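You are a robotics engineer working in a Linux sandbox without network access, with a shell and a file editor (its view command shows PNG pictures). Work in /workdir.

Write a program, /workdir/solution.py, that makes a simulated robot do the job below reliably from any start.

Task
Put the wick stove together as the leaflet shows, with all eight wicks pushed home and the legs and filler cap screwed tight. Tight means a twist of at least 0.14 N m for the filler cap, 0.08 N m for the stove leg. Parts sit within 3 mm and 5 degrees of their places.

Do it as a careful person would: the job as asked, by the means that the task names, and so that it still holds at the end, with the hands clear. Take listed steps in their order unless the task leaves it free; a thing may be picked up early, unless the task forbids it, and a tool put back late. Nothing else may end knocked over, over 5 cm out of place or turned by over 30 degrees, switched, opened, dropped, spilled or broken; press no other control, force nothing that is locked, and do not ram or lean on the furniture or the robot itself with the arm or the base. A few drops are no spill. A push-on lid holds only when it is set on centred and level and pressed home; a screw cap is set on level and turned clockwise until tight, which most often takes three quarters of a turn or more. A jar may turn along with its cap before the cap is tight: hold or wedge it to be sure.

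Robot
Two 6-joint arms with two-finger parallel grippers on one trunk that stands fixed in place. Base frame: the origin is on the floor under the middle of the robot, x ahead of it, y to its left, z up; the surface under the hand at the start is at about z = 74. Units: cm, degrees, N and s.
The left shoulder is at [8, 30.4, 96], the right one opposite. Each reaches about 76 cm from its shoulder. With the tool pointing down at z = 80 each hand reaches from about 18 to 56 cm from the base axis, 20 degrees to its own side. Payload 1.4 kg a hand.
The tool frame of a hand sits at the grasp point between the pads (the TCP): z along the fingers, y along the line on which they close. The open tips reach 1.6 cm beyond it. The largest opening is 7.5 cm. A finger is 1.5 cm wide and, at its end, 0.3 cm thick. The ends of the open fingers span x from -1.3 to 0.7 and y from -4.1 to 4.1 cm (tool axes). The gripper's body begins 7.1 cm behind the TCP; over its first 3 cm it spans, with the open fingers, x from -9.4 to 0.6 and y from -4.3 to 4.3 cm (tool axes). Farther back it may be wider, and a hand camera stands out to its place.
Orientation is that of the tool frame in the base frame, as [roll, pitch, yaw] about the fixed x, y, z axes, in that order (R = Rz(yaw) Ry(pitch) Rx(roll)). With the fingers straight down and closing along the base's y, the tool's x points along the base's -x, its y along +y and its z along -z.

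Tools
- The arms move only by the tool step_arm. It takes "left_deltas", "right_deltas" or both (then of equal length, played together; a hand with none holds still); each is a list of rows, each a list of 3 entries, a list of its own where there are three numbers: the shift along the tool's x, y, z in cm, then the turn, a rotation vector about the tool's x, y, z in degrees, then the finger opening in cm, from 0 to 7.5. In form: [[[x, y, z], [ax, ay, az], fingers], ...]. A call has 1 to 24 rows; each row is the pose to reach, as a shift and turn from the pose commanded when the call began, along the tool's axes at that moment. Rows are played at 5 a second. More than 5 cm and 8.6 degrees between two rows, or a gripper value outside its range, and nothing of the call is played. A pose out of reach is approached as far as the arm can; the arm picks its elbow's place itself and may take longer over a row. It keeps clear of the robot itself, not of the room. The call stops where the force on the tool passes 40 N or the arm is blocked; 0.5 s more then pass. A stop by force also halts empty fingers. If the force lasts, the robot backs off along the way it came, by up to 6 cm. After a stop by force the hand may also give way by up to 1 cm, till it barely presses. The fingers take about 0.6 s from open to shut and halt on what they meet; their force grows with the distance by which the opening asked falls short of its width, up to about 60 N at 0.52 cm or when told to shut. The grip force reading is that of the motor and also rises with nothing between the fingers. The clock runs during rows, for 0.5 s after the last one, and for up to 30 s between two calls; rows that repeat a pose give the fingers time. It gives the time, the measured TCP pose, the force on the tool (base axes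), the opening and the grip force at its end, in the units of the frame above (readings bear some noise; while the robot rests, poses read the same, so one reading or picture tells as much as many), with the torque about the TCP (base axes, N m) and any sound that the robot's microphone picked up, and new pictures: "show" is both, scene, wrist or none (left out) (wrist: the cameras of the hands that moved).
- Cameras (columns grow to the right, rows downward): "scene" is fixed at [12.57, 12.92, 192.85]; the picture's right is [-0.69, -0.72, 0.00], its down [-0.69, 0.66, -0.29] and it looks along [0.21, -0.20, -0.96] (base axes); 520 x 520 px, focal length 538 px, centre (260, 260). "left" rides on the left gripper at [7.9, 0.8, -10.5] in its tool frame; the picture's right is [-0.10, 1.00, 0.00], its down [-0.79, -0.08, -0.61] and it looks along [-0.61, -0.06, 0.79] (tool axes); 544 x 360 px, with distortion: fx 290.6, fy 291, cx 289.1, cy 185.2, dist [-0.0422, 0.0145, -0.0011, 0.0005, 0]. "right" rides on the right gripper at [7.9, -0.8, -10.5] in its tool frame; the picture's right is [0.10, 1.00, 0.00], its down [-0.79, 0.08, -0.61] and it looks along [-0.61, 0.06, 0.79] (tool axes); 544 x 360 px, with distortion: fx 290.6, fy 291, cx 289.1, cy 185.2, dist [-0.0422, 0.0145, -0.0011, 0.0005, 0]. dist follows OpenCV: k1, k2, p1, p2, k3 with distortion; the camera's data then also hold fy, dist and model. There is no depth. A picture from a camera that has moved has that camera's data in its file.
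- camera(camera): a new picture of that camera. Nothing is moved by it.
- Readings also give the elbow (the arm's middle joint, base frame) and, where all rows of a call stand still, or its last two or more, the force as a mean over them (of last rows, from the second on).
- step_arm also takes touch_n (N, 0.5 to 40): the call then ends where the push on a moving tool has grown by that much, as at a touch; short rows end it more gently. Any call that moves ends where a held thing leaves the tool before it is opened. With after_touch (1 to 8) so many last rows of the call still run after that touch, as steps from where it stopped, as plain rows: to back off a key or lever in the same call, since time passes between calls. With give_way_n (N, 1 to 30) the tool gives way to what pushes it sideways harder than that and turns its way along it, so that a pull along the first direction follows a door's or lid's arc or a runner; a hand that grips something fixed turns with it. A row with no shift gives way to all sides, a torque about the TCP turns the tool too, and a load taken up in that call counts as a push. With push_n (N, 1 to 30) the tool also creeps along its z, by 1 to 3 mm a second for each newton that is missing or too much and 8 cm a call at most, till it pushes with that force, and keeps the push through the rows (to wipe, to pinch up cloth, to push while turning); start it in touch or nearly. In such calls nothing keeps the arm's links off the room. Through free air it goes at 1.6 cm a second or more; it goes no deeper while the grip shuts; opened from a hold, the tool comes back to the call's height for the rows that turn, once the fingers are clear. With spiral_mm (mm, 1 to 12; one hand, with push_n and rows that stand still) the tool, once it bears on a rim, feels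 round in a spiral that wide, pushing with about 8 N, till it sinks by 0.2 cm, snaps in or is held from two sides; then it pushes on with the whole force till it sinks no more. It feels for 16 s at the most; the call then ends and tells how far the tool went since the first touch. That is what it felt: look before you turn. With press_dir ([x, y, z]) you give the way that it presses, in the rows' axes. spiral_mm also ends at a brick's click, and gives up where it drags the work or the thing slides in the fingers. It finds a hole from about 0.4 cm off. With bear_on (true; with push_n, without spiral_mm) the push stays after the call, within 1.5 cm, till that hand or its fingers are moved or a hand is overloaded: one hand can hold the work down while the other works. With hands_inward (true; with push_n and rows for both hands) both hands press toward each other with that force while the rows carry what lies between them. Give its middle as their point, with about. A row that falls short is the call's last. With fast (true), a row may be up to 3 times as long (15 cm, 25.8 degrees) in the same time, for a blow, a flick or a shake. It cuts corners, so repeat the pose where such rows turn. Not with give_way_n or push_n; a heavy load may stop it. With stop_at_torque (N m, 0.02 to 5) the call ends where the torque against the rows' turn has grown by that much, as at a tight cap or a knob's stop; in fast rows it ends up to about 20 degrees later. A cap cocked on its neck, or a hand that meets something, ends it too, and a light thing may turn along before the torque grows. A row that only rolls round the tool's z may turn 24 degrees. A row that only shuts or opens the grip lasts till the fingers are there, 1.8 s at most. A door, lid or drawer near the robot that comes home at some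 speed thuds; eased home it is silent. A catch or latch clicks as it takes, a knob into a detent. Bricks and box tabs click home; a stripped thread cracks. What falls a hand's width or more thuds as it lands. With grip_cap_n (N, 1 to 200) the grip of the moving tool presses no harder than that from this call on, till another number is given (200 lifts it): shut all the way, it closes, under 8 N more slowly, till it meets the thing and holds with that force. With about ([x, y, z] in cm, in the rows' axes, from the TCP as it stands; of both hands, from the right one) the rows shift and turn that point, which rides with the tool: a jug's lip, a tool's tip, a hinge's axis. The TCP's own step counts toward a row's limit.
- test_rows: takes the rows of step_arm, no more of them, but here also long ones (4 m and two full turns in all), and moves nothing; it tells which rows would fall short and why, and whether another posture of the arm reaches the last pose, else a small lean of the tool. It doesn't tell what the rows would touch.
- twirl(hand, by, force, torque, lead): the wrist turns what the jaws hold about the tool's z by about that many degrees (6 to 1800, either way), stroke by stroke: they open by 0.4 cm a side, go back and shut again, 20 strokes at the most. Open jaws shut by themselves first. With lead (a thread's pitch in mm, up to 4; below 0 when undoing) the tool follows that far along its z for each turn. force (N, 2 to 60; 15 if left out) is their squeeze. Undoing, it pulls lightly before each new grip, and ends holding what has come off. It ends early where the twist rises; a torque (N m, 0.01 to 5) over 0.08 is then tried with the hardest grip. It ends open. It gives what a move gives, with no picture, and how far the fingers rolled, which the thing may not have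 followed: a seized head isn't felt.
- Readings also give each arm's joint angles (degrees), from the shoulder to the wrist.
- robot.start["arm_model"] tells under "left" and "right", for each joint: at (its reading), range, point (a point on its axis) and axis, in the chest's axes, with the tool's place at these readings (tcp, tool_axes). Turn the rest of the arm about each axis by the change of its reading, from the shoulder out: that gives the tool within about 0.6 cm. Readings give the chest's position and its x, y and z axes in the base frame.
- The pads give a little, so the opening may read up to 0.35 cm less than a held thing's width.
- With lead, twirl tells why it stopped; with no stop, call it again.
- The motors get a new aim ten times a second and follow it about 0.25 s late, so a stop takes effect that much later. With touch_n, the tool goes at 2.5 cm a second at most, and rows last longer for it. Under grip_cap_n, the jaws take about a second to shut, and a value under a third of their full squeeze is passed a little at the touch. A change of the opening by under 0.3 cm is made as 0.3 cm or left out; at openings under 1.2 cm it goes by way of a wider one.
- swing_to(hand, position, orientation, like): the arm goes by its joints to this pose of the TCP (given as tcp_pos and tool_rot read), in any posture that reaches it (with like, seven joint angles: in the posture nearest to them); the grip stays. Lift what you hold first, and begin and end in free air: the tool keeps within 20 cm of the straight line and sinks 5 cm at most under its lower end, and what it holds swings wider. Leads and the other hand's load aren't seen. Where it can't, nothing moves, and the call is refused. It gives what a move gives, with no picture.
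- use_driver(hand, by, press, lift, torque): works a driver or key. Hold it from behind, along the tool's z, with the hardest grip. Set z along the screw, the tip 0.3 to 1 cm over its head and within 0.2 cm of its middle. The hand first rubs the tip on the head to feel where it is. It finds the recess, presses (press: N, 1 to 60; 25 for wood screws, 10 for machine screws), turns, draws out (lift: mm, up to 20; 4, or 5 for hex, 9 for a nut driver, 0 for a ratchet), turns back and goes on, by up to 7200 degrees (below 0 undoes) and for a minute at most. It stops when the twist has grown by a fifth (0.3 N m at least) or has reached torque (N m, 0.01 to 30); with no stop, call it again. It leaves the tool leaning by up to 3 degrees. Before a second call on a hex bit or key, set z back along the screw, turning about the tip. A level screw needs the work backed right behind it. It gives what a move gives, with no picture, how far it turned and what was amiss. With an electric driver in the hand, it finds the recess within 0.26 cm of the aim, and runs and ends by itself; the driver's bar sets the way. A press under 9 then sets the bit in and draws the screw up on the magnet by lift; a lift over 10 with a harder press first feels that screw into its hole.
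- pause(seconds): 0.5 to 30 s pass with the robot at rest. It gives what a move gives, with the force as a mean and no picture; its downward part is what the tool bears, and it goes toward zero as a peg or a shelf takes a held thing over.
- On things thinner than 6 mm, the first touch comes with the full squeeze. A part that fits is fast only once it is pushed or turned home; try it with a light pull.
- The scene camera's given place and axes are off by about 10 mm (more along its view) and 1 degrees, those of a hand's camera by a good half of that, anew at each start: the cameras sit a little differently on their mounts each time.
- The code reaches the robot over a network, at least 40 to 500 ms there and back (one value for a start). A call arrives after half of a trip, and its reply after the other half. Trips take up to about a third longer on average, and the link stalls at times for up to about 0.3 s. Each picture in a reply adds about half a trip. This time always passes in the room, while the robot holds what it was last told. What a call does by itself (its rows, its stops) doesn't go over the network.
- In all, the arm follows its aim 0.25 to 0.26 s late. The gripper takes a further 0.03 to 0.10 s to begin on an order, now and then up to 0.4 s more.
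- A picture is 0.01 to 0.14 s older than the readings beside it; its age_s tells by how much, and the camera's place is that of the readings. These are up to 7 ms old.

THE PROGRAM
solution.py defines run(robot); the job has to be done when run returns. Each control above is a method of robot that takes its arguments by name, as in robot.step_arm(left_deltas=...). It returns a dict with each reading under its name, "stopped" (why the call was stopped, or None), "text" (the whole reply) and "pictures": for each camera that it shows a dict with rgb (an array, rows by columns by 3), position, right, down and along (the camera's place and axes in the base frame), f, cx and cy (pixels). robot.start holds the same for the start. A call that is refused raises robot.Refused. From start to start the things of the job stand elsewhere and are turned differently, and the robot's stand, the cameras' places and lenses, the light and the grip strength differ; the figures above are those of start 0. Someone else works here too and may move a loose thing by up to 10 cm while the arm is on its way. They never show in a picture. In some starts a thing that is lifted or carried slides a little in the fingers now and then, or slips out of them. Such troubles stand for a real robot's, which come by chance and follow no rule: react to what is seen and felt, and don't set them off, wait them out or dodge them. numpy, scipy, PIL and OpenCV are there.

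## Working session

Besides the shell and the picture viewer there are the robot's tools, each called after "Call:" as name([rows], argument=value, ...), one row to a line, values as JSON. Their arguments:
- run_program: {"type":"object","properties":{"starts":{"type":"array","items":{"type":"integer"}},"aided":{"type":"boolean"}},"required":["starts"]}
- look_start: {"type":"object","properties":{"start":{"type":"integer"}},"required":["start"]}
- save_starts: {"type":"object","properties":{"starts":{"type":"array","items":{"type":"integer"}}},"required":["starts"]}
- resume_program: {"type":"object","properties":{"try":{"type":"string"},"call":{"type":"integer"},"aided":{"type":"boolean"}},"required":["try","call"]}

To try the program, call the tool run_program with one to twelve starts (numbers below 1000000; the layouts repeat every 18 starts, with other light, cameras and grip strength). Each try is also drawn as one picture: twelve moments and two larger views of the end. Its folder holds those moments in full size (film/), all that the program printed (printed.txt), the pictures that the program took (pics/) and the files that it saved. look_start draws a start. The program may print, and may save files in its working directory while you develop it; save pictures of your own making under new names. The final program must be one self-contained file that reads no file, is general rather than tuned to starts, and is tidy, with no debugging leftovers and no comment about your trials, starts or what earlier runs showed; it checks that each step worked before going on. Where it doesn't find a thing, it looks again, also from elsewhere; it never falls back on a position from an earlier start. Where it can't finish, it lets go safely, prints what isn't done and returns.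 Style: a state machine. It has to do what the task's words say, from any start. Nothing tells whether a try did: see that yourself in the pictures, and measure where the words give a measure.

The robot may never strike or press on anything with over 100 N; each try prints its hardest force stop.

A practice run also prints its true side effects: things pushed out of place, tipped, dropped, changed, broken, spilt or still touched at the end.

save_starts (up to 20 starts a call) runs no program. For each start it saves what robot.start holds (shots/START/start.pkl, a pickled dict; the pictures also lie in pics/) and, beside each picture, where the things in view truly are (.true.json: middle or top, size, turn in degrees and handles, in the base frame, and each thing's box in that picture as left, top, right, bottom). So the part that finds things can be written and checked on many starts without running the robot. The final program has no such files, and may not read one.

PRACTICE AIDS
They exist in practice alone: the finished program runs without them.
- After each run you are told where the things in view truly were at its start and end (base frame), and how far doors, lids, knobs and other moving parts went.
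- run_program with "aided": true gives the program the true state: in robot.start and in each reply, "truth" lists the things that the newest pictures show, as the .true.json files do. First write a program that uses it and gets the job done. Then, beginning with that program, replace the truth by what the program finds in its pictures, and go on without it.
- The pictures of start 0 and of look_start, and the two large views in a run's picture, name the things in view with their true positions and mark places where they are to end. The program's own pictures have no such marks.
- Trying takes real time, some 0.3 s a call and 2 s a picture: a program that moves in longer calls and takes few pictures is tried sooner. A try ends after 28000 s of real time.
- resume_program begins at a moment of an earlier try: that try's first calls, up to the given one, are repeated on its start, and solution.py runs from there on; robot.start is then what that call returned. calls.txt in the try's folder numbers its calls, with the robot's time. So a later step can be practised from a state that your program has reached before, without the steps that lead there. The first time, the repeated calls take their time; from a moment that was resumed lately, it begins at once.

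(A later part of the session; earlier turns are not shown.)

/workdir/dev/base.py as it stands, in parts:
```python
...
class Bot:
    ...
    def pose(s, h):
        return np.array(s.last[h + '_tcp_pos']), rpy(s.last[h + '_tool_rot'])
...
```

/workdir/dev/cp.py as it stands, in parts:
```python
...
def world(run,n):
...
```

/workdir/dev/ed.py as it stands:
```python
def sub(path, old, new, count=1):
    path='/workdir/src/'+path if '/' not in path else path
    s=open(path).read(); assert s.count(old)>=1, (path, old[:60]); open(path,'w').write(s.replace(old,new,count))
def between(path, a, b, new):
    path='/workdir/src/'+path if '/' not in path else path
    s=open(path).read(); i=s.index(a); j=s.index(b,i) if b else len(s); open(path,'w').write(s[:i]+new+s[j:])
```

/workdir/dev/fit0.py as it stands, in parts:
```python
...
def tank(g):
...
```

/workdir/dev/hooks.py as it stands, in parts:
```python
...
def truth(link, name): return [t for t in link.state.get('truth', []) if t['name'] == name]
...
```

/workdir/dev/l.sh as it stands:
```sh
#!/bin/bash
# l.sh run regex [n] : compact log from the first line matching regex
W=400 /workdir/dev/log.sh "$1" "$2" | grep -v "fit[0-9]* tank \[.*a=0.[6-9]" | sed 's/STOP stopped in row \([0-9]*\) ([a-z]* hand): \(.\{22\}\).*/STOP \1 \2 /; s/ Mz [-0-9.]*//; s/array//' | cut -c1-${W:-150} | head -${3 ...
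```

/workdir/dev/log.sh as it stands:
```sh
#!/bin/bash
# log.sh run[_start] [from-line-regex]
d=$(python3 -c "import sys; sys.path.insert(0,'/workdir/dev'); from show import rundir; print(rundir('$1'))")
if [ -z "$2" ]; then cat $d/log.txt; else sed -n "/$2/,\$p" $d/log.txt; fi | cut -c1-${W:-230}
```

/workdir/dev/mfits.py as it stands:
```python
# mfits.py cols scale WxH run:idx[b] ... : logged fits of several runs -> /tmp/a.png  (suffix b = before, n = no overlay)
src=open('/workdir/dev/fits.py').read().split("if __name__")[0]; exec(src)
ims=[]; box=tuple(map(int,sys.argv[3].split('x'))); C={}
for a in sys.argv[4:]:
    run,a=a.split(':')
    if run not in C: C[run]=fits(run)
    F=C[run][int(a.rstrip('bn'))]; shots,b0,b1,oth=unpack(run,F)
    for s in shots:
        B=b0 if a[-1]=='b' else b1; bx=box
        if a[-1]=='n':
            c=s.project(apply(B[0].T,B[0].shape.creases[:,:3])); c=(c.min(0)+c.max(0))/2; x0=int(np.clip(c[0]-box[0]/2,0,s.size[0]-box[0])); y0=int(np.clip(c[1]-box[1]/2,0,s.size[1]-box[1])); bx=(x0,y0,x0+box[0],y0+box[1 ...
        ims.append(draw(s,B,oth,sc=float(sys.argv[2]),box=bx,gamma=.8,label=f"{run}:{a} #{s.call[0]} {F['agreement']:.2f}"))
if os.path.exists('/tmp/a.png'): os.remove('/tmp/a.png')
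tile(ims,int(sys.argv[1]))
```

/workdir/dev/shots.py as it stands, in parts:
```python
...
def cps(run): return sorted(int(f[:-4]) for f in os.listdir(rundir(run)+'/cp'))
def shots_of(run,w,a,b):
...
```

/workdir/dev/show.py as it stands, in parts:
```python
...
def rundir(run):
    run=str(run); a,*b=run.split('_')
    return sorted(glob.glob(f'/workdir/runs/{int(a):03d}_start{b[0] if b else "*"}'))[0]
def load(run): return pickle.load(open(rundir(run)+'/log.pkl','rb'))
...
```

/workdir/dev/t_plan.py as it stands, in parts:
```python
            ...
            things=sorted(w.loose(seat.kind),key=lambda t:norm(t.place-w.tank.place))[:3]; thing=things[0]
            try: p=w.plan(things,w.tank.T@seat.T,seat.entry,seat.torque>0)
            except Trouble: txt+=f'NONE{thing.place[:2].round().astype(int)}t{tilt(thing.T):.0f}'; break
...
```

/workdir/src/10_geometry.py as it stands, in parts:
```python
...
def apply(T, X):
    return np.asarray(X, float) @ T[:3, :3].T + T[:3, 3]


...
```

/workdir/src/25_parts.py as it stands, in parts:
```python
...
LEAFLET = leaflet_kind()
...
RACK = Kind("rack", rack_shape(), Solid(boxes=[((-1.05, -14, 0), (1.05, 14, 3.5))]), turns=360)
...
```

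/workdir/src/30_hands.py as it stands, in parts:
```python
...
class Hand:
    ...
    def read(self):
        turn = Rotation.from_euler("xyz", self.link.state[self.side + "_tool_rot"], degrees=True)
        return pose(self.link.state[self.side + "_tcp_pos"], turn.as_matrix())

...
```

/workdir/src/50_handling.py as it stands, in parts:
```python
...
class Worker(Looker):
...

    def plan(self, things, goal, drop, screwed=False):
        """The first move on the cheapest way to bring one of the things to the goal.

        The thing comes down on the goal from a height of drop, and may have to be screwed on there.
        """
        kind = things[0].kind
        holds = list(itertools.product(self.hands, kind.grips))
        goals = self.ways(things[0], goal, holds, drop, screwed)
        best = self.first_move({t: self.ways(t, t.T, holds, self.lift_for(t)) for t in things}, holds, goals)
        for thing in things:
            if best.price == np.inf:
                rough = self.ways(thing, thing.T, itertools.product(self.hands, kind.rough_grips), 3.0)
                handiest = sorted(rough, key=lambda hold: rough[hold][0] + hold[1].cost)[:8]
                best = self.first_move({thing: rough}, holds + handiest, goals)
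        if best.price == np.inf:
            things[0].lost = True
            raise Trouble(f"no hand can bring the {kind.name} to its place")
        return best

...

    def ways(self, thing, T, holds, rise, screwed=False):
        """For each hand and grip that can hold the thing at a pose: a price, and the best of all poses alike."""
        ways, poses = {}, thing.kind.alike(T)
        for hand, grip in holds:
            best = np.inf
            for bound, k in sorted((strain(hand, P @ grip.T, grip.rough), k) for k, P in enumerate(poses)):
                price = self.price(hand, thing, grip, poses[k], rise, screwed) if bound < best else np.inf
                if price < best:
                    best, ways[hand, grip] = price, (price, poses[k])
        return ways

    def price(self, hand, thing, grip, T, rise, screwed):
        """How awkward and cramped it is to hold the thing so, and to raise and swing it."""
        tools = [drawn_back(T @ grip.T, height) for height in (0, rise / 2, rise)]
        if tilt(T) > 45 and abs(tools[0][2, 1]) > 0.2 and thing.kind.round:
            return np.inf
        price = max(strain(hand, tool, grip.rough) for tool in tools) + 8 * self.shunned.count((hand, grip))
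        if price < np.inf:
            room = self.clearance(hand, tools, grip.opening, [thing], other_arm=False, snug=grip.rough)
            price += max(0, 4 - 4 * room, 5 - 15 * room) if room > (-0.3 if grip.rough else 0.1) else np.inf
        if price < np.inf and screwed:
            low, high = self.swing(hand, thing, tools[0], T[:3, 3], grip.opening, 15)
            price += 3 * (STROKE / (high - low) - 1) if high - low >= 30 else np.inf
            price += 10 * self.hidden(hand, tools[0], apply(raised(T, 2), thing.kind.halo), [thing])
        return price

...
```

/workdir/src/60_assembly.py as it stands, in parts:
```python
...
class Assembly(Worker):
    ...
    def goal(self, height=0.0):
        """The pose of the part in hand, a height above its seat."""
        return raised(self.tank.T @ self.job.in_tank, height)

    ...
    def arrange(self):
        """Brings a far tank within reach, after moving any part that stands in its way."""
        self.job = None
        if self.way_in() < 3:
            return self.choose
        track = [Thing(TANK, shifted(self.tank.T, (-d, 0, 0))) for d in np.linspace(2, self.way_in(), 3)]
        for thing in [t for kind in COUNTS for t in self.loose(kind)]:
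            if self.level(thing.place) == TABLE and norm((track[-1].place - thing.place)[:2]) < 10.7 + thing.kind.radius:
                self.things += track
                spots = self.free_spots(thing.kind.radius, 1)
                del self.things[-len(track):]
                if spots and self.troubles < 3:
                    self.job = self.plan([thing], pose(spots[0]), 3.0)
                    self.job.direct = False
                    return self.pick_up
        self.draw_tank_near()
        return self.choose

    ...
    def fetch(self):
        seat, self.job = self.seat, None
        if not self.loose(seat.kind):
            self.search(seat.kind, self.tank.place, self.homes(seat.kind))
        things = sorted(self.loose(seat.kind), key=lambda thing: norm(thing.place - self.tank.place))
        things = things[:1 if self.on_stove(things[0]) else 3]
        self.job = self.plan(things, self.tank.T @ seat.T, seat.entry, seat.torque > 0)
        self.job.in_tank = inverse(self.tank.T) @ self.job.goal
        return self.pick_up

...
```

```bash
cd /workdir && W=110 dev/l.sh 27_3 "^#95[0-9]" 34 | grep -v "ring \["; python3 dev/mfits.py 4 2.5 140x110 27_3:483 27_3:498 27_3:531 27_3:688
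```

```text
#950 t1526 r 7x 0.4cm 0d > 51.07,-3.52,97.12 F -2,-1,1 o 4.28  
   fit474 pan rest [951, 952] a=1.00 n=30 d=0.01,-0.01,-0.01 r=-0.1,-0.6,0.6
   OFF [0.25 0.4  3.76]
#953 t1528 r 2x 1.8cm 0d > 50.91,-3.55,98.29 F 0,0,-2 o 4.28  
   PECK
   fit475 tank [954] a=0.36 n=85 d=0.20,0.63,-0.15 r=-0.0,-0.2,0.1
   fit477 pan rest [954, 955] a=0.70 n=60 d=0.11,0.04,0.08 r=-0.3,0.9,0.2
   OFF [0.33 0.03 2.17]
#956 t1530 r 2x 0.3cm 2d > 50.72,-3.64,98.26 F 3,2,-1 o 4.28  
   fit478 tank [957] a=0.38 n=79 d=-0.44,0.15,-0.34 r=0.1,0.1,1.1
   fit480 pan rest [957, 958] a=0.68 n=59 d=0.05,0.04,0.03 r=0.3,-0.1,-0.8
   OFF [0.18 0.03 0.75]
#959 t1533 r 6x 0.1cm 1d > 50.70,-3.71,98.19 F -2,1,-1 o 4.28  
#960 t1536 r 10x 1.2cm 0d > 50.77,-3.69,97.40 F -0,0,1 o 4.28  
   fit481 tank [961] a=0.55 n=88 d=-0.18,-0.40,-0.42 r=-0.5,0.4,0.0
   fit483 pan rest [961, 962] a=0.90 n=30 d=-0.54,-0.22,-0.29 r=-0.6,0.2,0.9
   OFF [0.28 0.49 1.31]
#963 t1539 r 8x 0.7cm 1d > 50.79,-3.60,97.34 F 1,0,1 o 4.28  
   fit486 pan rest [964, 965] a=0.84 n=32 d=0.23,0.10,0.12 r=0.2,0.1,-0.9
   OFF [0.21 0.6  1.74]
#966 t1542 r 3x 2.1cm 1d > 50.60,-3.81,98.27 F -1,1,-3 o 4.28  
   PECK
   fit487 tank [967] a=0.39 n=87 d=0.20,0.54,-0.13 r=0.0,-0.1,-0.1
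   fit489 pan rest [967, 968] a=0.74 n=66 d=0.37,0.13,0.22 r=0.1,1.0,-0.8
   OFF [0.42 0.09 1.57]
#969 t1544 r 2x 0.4cm 1d > 50.70,-3.49,98.13 F 2,2,-0 o 4.28  
   fit490 tank [970] a=0.43 n=82 d=-0.00,0.29,-0.30 r=0.1,0.4,-0.2
```

View /tmp/a.png

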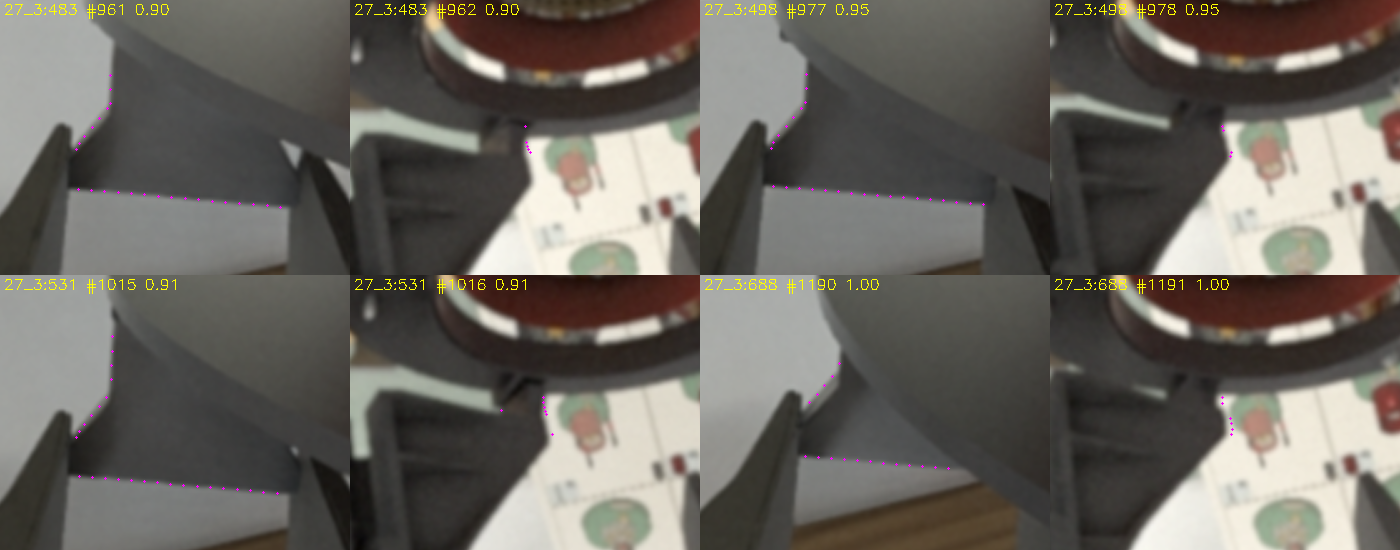

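```bash
cd /workdir && python3 - <<'E'
exec(open('dev/ed.py').read())
sub('50_handling.py','''    def plan(self, things, goal, drop, screwed=False):
        """The first move on the cheapest way to bring one of the things to the goal.

        The thing comes down on the goal from a height of drop, and may have to be screwed on there.
        """
''','''    def plan(self, things, goal, seat=None):
        """The first move on the cheapest way to bring one of the things to the goal, which may be a seat."""
''')
sub('50_handling.py','self.ways(things[0], goal, holds, drop, screwed)','self.ways(things[0], goal, holds, seat.entry if seat else 3.0, seat)')
sub('50_handling.py','def ways(self, thing, T, holds, rise, screwed=False)','def ways(self, thing, T, holds, rise, seat=None)')
sub('50_handling.py','poses[k], rise, screwed)','poses[k], rise, seat)')
sub('50_handling.py','''grip, T, rise, screwed):
        """How awkward and cramped it is to hold the thing so, and to raise and swing it."""''','''grip, T, rise, seat):
        """How awkward and cramped it is to hold the thing so and raise it, and to see and swing it on a seat."""''')
sub('50_handling.py','''        if price < np.inf and screwed:
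''','''        if seat:
            price += 6 * max(0, T[2, 3] + 3.5 - apply(tools[0], hand.mount[:3, 3])[2])
        if price < np.inf and seat and seat.torque:
''')
sub('60_assembly.py','self.plan([thing], pose(spots[0]), 3.0)','self.plan([thing], pose(spots[0]))')
sub('60_assembly.py','self.tank.T @ seat.T, seat.entry, seat.torque > 0)','self.tank.T @ seat.T, seat)')
sub('/workdir/dev/t_plan.py','w.tank.T@seat.T,seat.entry,seat.torque>0)','w.tank.T@seat.T,seat)')
E
cat > dev/cases.py <<'E'
# lost-thing cases: (run, first call, last call, kind, true middle in the true frame)
exec(open('/workdir/dev/shots.py').read())
CASES={'r16':('27_16',856,864,'REST',(31.4,-44,74.5)),'r0':('27_0',816,824,'REST',(29.5,-57.4,74.5)),'w11':('27_11',247,254,'WICK',(62.1,2.1,74.4)),
 'l9':('24_9',602,610,'LEG',(67.6,4.1,74.7))}
def believed(run,w,p):
    s=int(run.split('_')[1]); T=pickle.load(open(rundir(run)+'/truth.pkl','rb')) if False else None
    return np.array(p,float)
def case(name):
    run,a,b,kind,p=CASES[name]; w=world(run,[c for c in cps(run) if c<=a][-1]); lost=[t for t in w.things if t.lost]
    w.things=[t for t in w.things if not t.lost]; w.rack=[t for t in w.things if t.kind is RACK][0]; w.leaflet=[t for t in w.things if t.kind is LEAFLET][0]
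    return w,shots_of(run,w,a,b),globals()[kind],np.array(p,float),lost
E
for r in 027_start17 027_start14 027_start11; do grep -n "TROUBLE\|EV wick" runs/$r/log.txt | cut -c1-90 | head -12; done; grep -B12 "EV leg" runs/024_start9/log.txt | grep "^#\|EV" | cut -c1-70 | head -12
```

```text
287:!! TROUBLE the wick slipped out of the fingers
301:   EV wick 4 0.39@59,29 0.36@56,29 0.32@40,29 0.29@62,29 1.6s
553:!! TROUBLE the wick does not sit right
569:   EV wick 4 0.38@38,29 0.35@43,29 0.29@48,29 0.14@57,4 1.2s
930:!! TROUBLE the wick does not sit right
975:!! TROUBLE the wick does not sit right
993:!! TROUBLE the wick is not where it was
1020:!! TROUBLE the fingers missed the wick
1039:   EV wick 4 0.36@28,-16 0.35@28,-21 0.32@28,-11 0.27@28,-24 2.7s
1067:   EV wick 6 0.48@42,-39 0.48@39,-39 0.48@59,8 0.43@57,5 14.1s
1270:!! TROUBLE the wick does not sit right
1284:!! TROUBLE the fingers missed the wick
601:!! TROUBLE the wick does not sit right
617:!! TROUBLE the fingers missed the wick
653:!! TROUBLE the wick is not where it was
680:   EV wick 4 0.42@23,-25 0.38@45,-31 0.37@23,-28 0.33@23,-17 2.1s
823:!! TROUBLE the wick does not sit right
839:!! TROUBLE the fingers missed the wick
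867:   EV wick 4 0.51@45,1 0.43@48,3 0.40@42,-1 0.17@29,-2 1.2s
878:!! TROUBLE the right hand has no free way
887:!! TROUBLE no hand can bring the wick to its place
913:   EV wick 4 0.61@45,1 0.52@43,-0 0.44@47,3 0.32@40,-2 1.2s
922:!! TROUBLE no hand can bring the wick to its place
146:!! TROUBLE no hand can bring the filler cap to its place
390:!! TROUBLE the wick slipped out of the fingers
420:!! TROUBLE the wick is not where it was
440:   EV wick 4 0.30@37,-16 0.28@37,-13 0.27@37,-19 0.27@37,-28 1.8s
849:!! TROUBLE no hand can bring the wick to its place
875:   EV wick 4 0.28@37,-16 0.27@37,-29 0.27@37,-12 0.26@37,-24 1.4s
879:!! TROUBLE no hand can bring the wick to its place
904:   EV wick 4 0.37@48,-37 0.36@44,-37 0.32@51,-38 0.30@37,-32 1.5s
908:!! TROUBLE no hand can bring the wick to its place
933:   EV wick 4 0.52@44,-46 0.47@49,-47 0.43@40,-46 0.39@52,-47 3.9s
951:!! TROUBLE the fingers missed the wick
964:!! TROUBLE no hand can bring the wick to its place
#535 t853 l 1x 0.0cm 0d > 34.89,30.93,87.61 F -0,-0,0 Mz 0.0 o 1.5  
#536 t855 l 5x 4.5cm 0d > 34.86,30.76,92.08 F 0,1,1 Mz -0.02 o 0.0 STO
#537 t856 l 1x 0.0cm 0d > 34.86,30.76,92.08 F -0,-1,-0 Mz -0.02 o 0.0 
#538 t857 l 1x 0.0cm 0d > 34.86,30.77,92.08 F -0,1,0 Mz 0.02 o 2.8  
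#539 t858 l 3x 4.0cm 0d > 34.84,30.91,95.94 F -0,-0,-3 Mz 0.03 o 2.8  
#540 t863 r 20x 58.2cm 95d > 21.63,-52.30,101.99 F -0,0,-1 Mz -0.02 o 
#541 t864 l 1x 0.0cm 0d > 34.93,30.90,96.07 F -0,0,-1 Mz 0.01 o 1.29  
#543 t868 l 9x 3.8cm 51d > 36.43,30.91,92.69 F -3,1,-0 Mz 0.02 o 1.29 
#545 t870 l 7x 9.7cm 37d > 40.75,39.43,95.19 F -1,-1,-1 Mz 0.02 o 1.29
#547 t874 l 16x 23.3cm 102d > 24.80,22.84,90.60 F 2,-1,1 Mz -0.01 o 1.
   EV leg 3 0.51@48,41 0.49@45,40 0.46@27,33 0.46@47,38 3.5s
#597 t952 l 1x 0.1cm 0d > 59.95,1.83,99.69 F -4,2,-2 Mz -0.04 o 2.8  
```

```bash
cd /workdir && wc -l src/*.py && ls dev bak
```

```text
   193 src/10_geometry.py
   484 src/20_vision.py
   294 src/25_parts.py
   217 src/30_hands.py
   163 src/35_room.py
   391 src/40_looking.py
   426 src/50_handling.py
   240 src/60_assembly.py
  2408 total
bak:
src_ctx6
src_ctx7
src_run24
src_run27

dev:
base.py
build.py
cases.py
cp.py
e1.py
e2.py
e3.py
e4.py
ed.py
fit0.py
fits.py
geo.py
hooks.py
l.sh
lay0.pkl
lay1.pkl
lay10.pkl
lay11.pkl
lay12.pkl
lay13.pkl
lay14.pkl
lay15.pkl
lay16.pkl
lay17.pkl
lay2.pkl
lay3.pkl
lay4.pkl
lay5.pkl
lay6.pkl
lay8.pkl
lay9.pkl
lib.py
log.sh
mfits.py
mont.py
old_50.py
pecks.py
refit.py
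shots.py
show.py
stat.py
sum.sh
summ.py
surv.py
t_err.py
t_err2.py
t_fing.py
t_fing2.py
t_margins.py
t_parts.py
t_parts2.py
t_parts3.py
t_plan.py
t_rest.py
t_stock.py
t_tank.py
t_tank2.py
t_tank3.py
tag.py
topview.py
x0.py
x1.py
x2.py
x3.py
x4.py
x5.py
x6.py
```

```bash
cd /workdir && cat src/60_assembly.py
```

```text
# ---------------------------------------------------------------------------------------------
# The assembly, as a state machine
# ---------------------------------------------------------------------------------------------

PATIENCE = 7  # how often things may go wrong on the way to one seat


class Seat:
    """A part's place on the tank, and the way into it as heights above that place.

    mouths: where the part meets a tight spot. set_on: where it stands before it is pushed or screwed home.
    """

    def __init__(self, kind, T, mouths, set_on=0.0, torque=0.0):
        self.kind, self.T, self.mouths, self.set_on, self.torque = kind, T, mouths, set_on, torque
        self.entry, self.thing = mouths[0] + 1.7, None


def leaflet_seats():
    """All seats, in the order of the leaflet."""
    def at(point, z):
        return pose((point[0], point[1], z))

    return ([Seat(CAP, at(NECK, TANK_TOP), [1.05], 0.48, 0.25)]
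            + [Seat(WICK, at(tube, WICK_FOOT), [8.0], 6.5) for tube in TUBES]
            + [Seat(NARROW, pose(7.5 * UP), [4.9, 2.5]), Seat(SPREADER, pose(13.95 * UP), [0.65]),
               Seat(WIDE, pose(6.45 * UP), [10.0, 5.95, 3.55]), Seat(CASING, pose(5.55 * UP), [10.7, 0.85])]
            + [Seat(LEG, at(stud, TANK_TOP), [1.18], 0.33, 0.15) for stud in STUDS]
            + [Seat(RING, pose(RING_FOOT * UP), [1.1])]
            + [Seat(REST, raised(slot, RING_FOOT + 0.33), [0.86]) for slot in SLOTS])


class Assembly(Worker):
    """Each state is a method that returns the next state, or raises Trouble."""

    def __init__(self, link):
        super().__init__(link)
        self.seats, self.seat, self.job, self.troubles = leaflet_seats(), None, None, 0
        self.surveyed = False

    def open_seats(self):
        return [seat for seat in self.seats if seat.thing is None]

    def goal(self, height=0.0):
        """The pose of the part in hand, a height above its seat."""
        return raised(self.tank.T @ self.job.in_tank, height)

    def start(self):
        self.survey()
        self.surveyed, self.troubles = True, 0
        return self.arrange

    def arrange(self):
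        """Brings a far tank within reach, after moving any part that stands in its way."""
        self.job = None
        if self.way_in() < 3:
            return self.choose
        track = [Thing(TANK, shifted(self.tank.T, (-d, 0, 0))) for d in np.linspace(2, self.way_in(), 3)]
        for thing in [t for kind in COUNTS for t in self.loose(kind)]:
            if self.level(thing.place) == TABLE and norm((track[-1].place - thing.place)[:2]) < 10.7 + thing.kind.radius:
                self.things += track
                spots = self.free_spots(thing.kind.radius, 1)
                del self.things[-len(track):]
                if spots and self.troubles < 3:
                    self.job = self.plan([thing], pose(spots[0]))
                    self.job.direct = False
                    return self.pick_up
        self.draw_tank_near()
        return self.choose

    def choose(self):
        """Takes the next seat of the leaflet; of several alike, the farthest."""
        self.job, self.troubles = None, 0
        if not self.open_seats():
            return self.finish
        alike = [seat for seat in self.open_seats() if seat.kind is self.open_seats()[0].kind]
        source = np.mean([t.place for t in self.loose(alike[0].kind)] or [self.tank.place], 0)
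        shoulder = arm_root(self.nearest_hand(source).side)
        self.seat = max(alike, key=lambda seat: norm(apply(self.tank.T, seat.T[:3, 3]) - shoulder))
        return self.fetch

    def fetch(self):
        seat, self.job = self.seat, None
        if not self.loose(seat.kind):
            self.search(seat.kind, self.tank.place, self.homes(seat.kind))
        things = sorted(self.loose(seat.kind), key=lambda thing: norm(thing.place - self.tank.place))
        things = things[:1 if self.on_stove(things[0]) else 3]
        self.job = self.plan(things, self.tank.T @ seat.T, seat)
        self.job.in_tank = inverse(self.tank.T) @ self.job.goal
        return self.pick_up

    def pick_up(self):
        job = self.job
        self.locate(job)
        self.grasp(job)
        job.hand.glide([drawn_back(job.hand.tool, self.lift_for(job.thing))], 1.5, 1.0)
        return self.carry if job.direct else self.stop_over

    def stop_over(self):
        self.put_down(self.job)
        return self.fetch if self.seat else self.arrange

    def carry(self):
        seat, hand = self.seat, self.job.hand
        tools = [self.goal(height) @ inverse(hand.hold) for height in (seat.mouths[-1], seat.entry + 1, 0)]
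        if seat.torque:
            tools += [about(self.goal()[:3, 3], rot_z(a)) @ tools[-1] for a in (-65, -30, 30, 65)]
        part = np.vstack([seat.kind.hull[::1 + len(seat.kind.hull) // 12], seat.kind.halo])
        marks = apply(self.tank.T, [polar(7, a, max(7, seat.T[2, 3])) for a in range(0, 360, 60)])
        self.work_site = np.vstack([apply(self.goal(seat.mouths[-1] + HOVER), part), marks]), tools
        self.move(hand, self.goal(seat.entry) @ inverse(hand.hold))
        self.watch(hand)
        return self.insert

    def insert(self):
        """Brings the part past each tight spot, and lets it down."""
        seat, job, hand = self.seat, self.job, self.job.hand
        for height, lower in zip(seat.mouths, [h + HOVER for h in seat.mouths[1:]] + [seat.set_on]):
            tool = raised(self.thread(hand, self.goal(height), height - seat.set_on), lower - height)
            left = self.lower(hand, tool, 0.25 * (lower == seat.set_on))
            if left > 0.45 and seat.kind is not WICK:
                raise Trouble(f"the {seat.kind.name} does not go down")
        job.thing.T, job.depth = tool @ hand.hold, seat.set_on + left
        return self.fasten if seat.torque else self.press if seat.set_on else self.release

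    def press(self):
        self.job.depth = max(0, self.push_home(self.job.hand, self.job.depth))
        return self.release

    def fasten(self):
        self.job.turned += self.screw(self.job.hand, self.job.thing, self.job.grip, self.seat.torque)
        self.job.depth = 0
        return self.release

    def release(self):
        job = self.job
        self.let_go(job.hand, job.grip.opening, job.thing.kind.height - job.grip.T[2, 3] + 3.2)
        job.thing.T = self.goal()
        return self.inspect

    def inspect(self):
        """Makes sure that the part sits where it belongs. One that came tight after many turns does."""
        seat, job, thing = self.seat, self.job, self.job.thing
        self.follow_stove(self.other(job.hand))
        if job.turned < 600 and not self.sits_right():
            self.watch(job.hand, anew=True)
            if not self.sits_right():
                raise Trouble(f"the {seat.kind.name} does not sit right")
        thing.T, thing.fitted, seat.thing = self.goal(), True, thing
        return self.choose

    def sits_right(self):
        seat, job, thing = self.seat, self.job, self.job.thing
        thing.T = self.goal(job.depth or 0.0)
        seen = self.sight(thing, job.hand)
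        thing.lost = seen is None
        if thing.lost:
            return False
        aside, height, lean = offset(seat.kind, seen, self.goal())
        thing.T, job.depth = seen, max(0.0, height) if seat.set_on and aside < 1.0 else None
        return aside < 0.6 and height + seat.kind.radius * sind(lean) < 0.4 and lean < 6

    def regrip(self):
        """Takes hold again of a part that is on its seat but not yet home."""
        job = self.job
        self.move(job.hand, ready_pose(self.seat.kind, job.grip, self.goal(job.depth)))
        self.follow_stove(job.hand)
        job.thing.T = self.goal(job.depth)
        self.grasp(job)
        return self.fasten if self.seat.torque else self.press

    def recover(self):
        """Gets the hands free of what went wrong, finds what was lost, and takes the step up again."""
        job = self.job
        if not self.surveyed:
            return self.start
        if job and job.hand.load:
            return self.try_again
        if job:
            self.let_go(job.hand, job.grip.opening, 4.0)
        if job and norm((job.hand.tool[:3, 3] - self.tank.place)[:2]) < 15:
            self.follow_stove(self.other(job.hand))
        if job and job.depth is not None and self.seat.set_on and not job.thing.lost:
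            return self.regrip
        self.job = None
        for thing in [t for t in self.things if t.lost]:
            self.things.remove(thing)
            self.search(thing.kind, thing.middle, [self.settled(thing), *self.homes(thing.kind)])
        return self.fetch if self.seat else self.arrange

    def try_again(self):
        """Lifts the part in hand off the stove for a new try. After the second, it is put down for another grip."""
        job = self.job
        job.setbacks, job.depth = job.setbacks + 1, None
        if job.direct and self.on_stove(job.thing):
            rise = self.goal(self.seat.entry)[2, 3] - job.thing.place[2]
            job.hand.follow([raised(job.hand.tool, max(0, rise))], 1.0)
            self.follow_stove(self.other(job.hand))
        if job.setbacks > 1 and self.divert():
            self.shunned.append((job.hand, job.grip))
        return self.carry if job.direct else self.stop_over

    def divert(self):
        """Sends the part in hand to a free place instead of its goal, if there is one."""
        goal = self.place_aside(self.job)
        if goal is not None:
            self.job.goal, self.job.direct = goal, False
        return goal is not None

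    def give_up(self):
        """Puts down what is held, where that can be done."""
        if self.job and self.job.hand.load:
            if not self.divert():
                self.job.goal = self.job.start
            self.put_down(self.job)
        return self.finish

    def finish(self):
        for hand in self.hands:
            if hand.load or hand.asked == 0:
                self.let_go(hand, hand.opening + 1.5, 4.0)
        for hand in sorted(self.hands, key=lambda hand: -norm(hand.tool[:3, 3] - (45, 0, TABLE))):
            self.park(hand)

    def work(self, state):
        while state:
            try:
                state = state()
            except (Trouble, ValueError, cv2.error) as trouble:
                print(f"{state.__name__}: {trouble}")
                self.troubles += 1
                ways_on = [self.recover] * PATIENCE + [self.give_up, self.give_up, self.finish, self.finish, None]
                state = ways_on[self.troubles - 1]
        left = [seat.kind.name for seat in self.open_seats()]
        print("Not fitted: " + ", ".join(left) if left else "The stove is put together.")


def run(robot):
    assembly = Assembly(Link(robot))
    assembly.work(assembly.start)
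```

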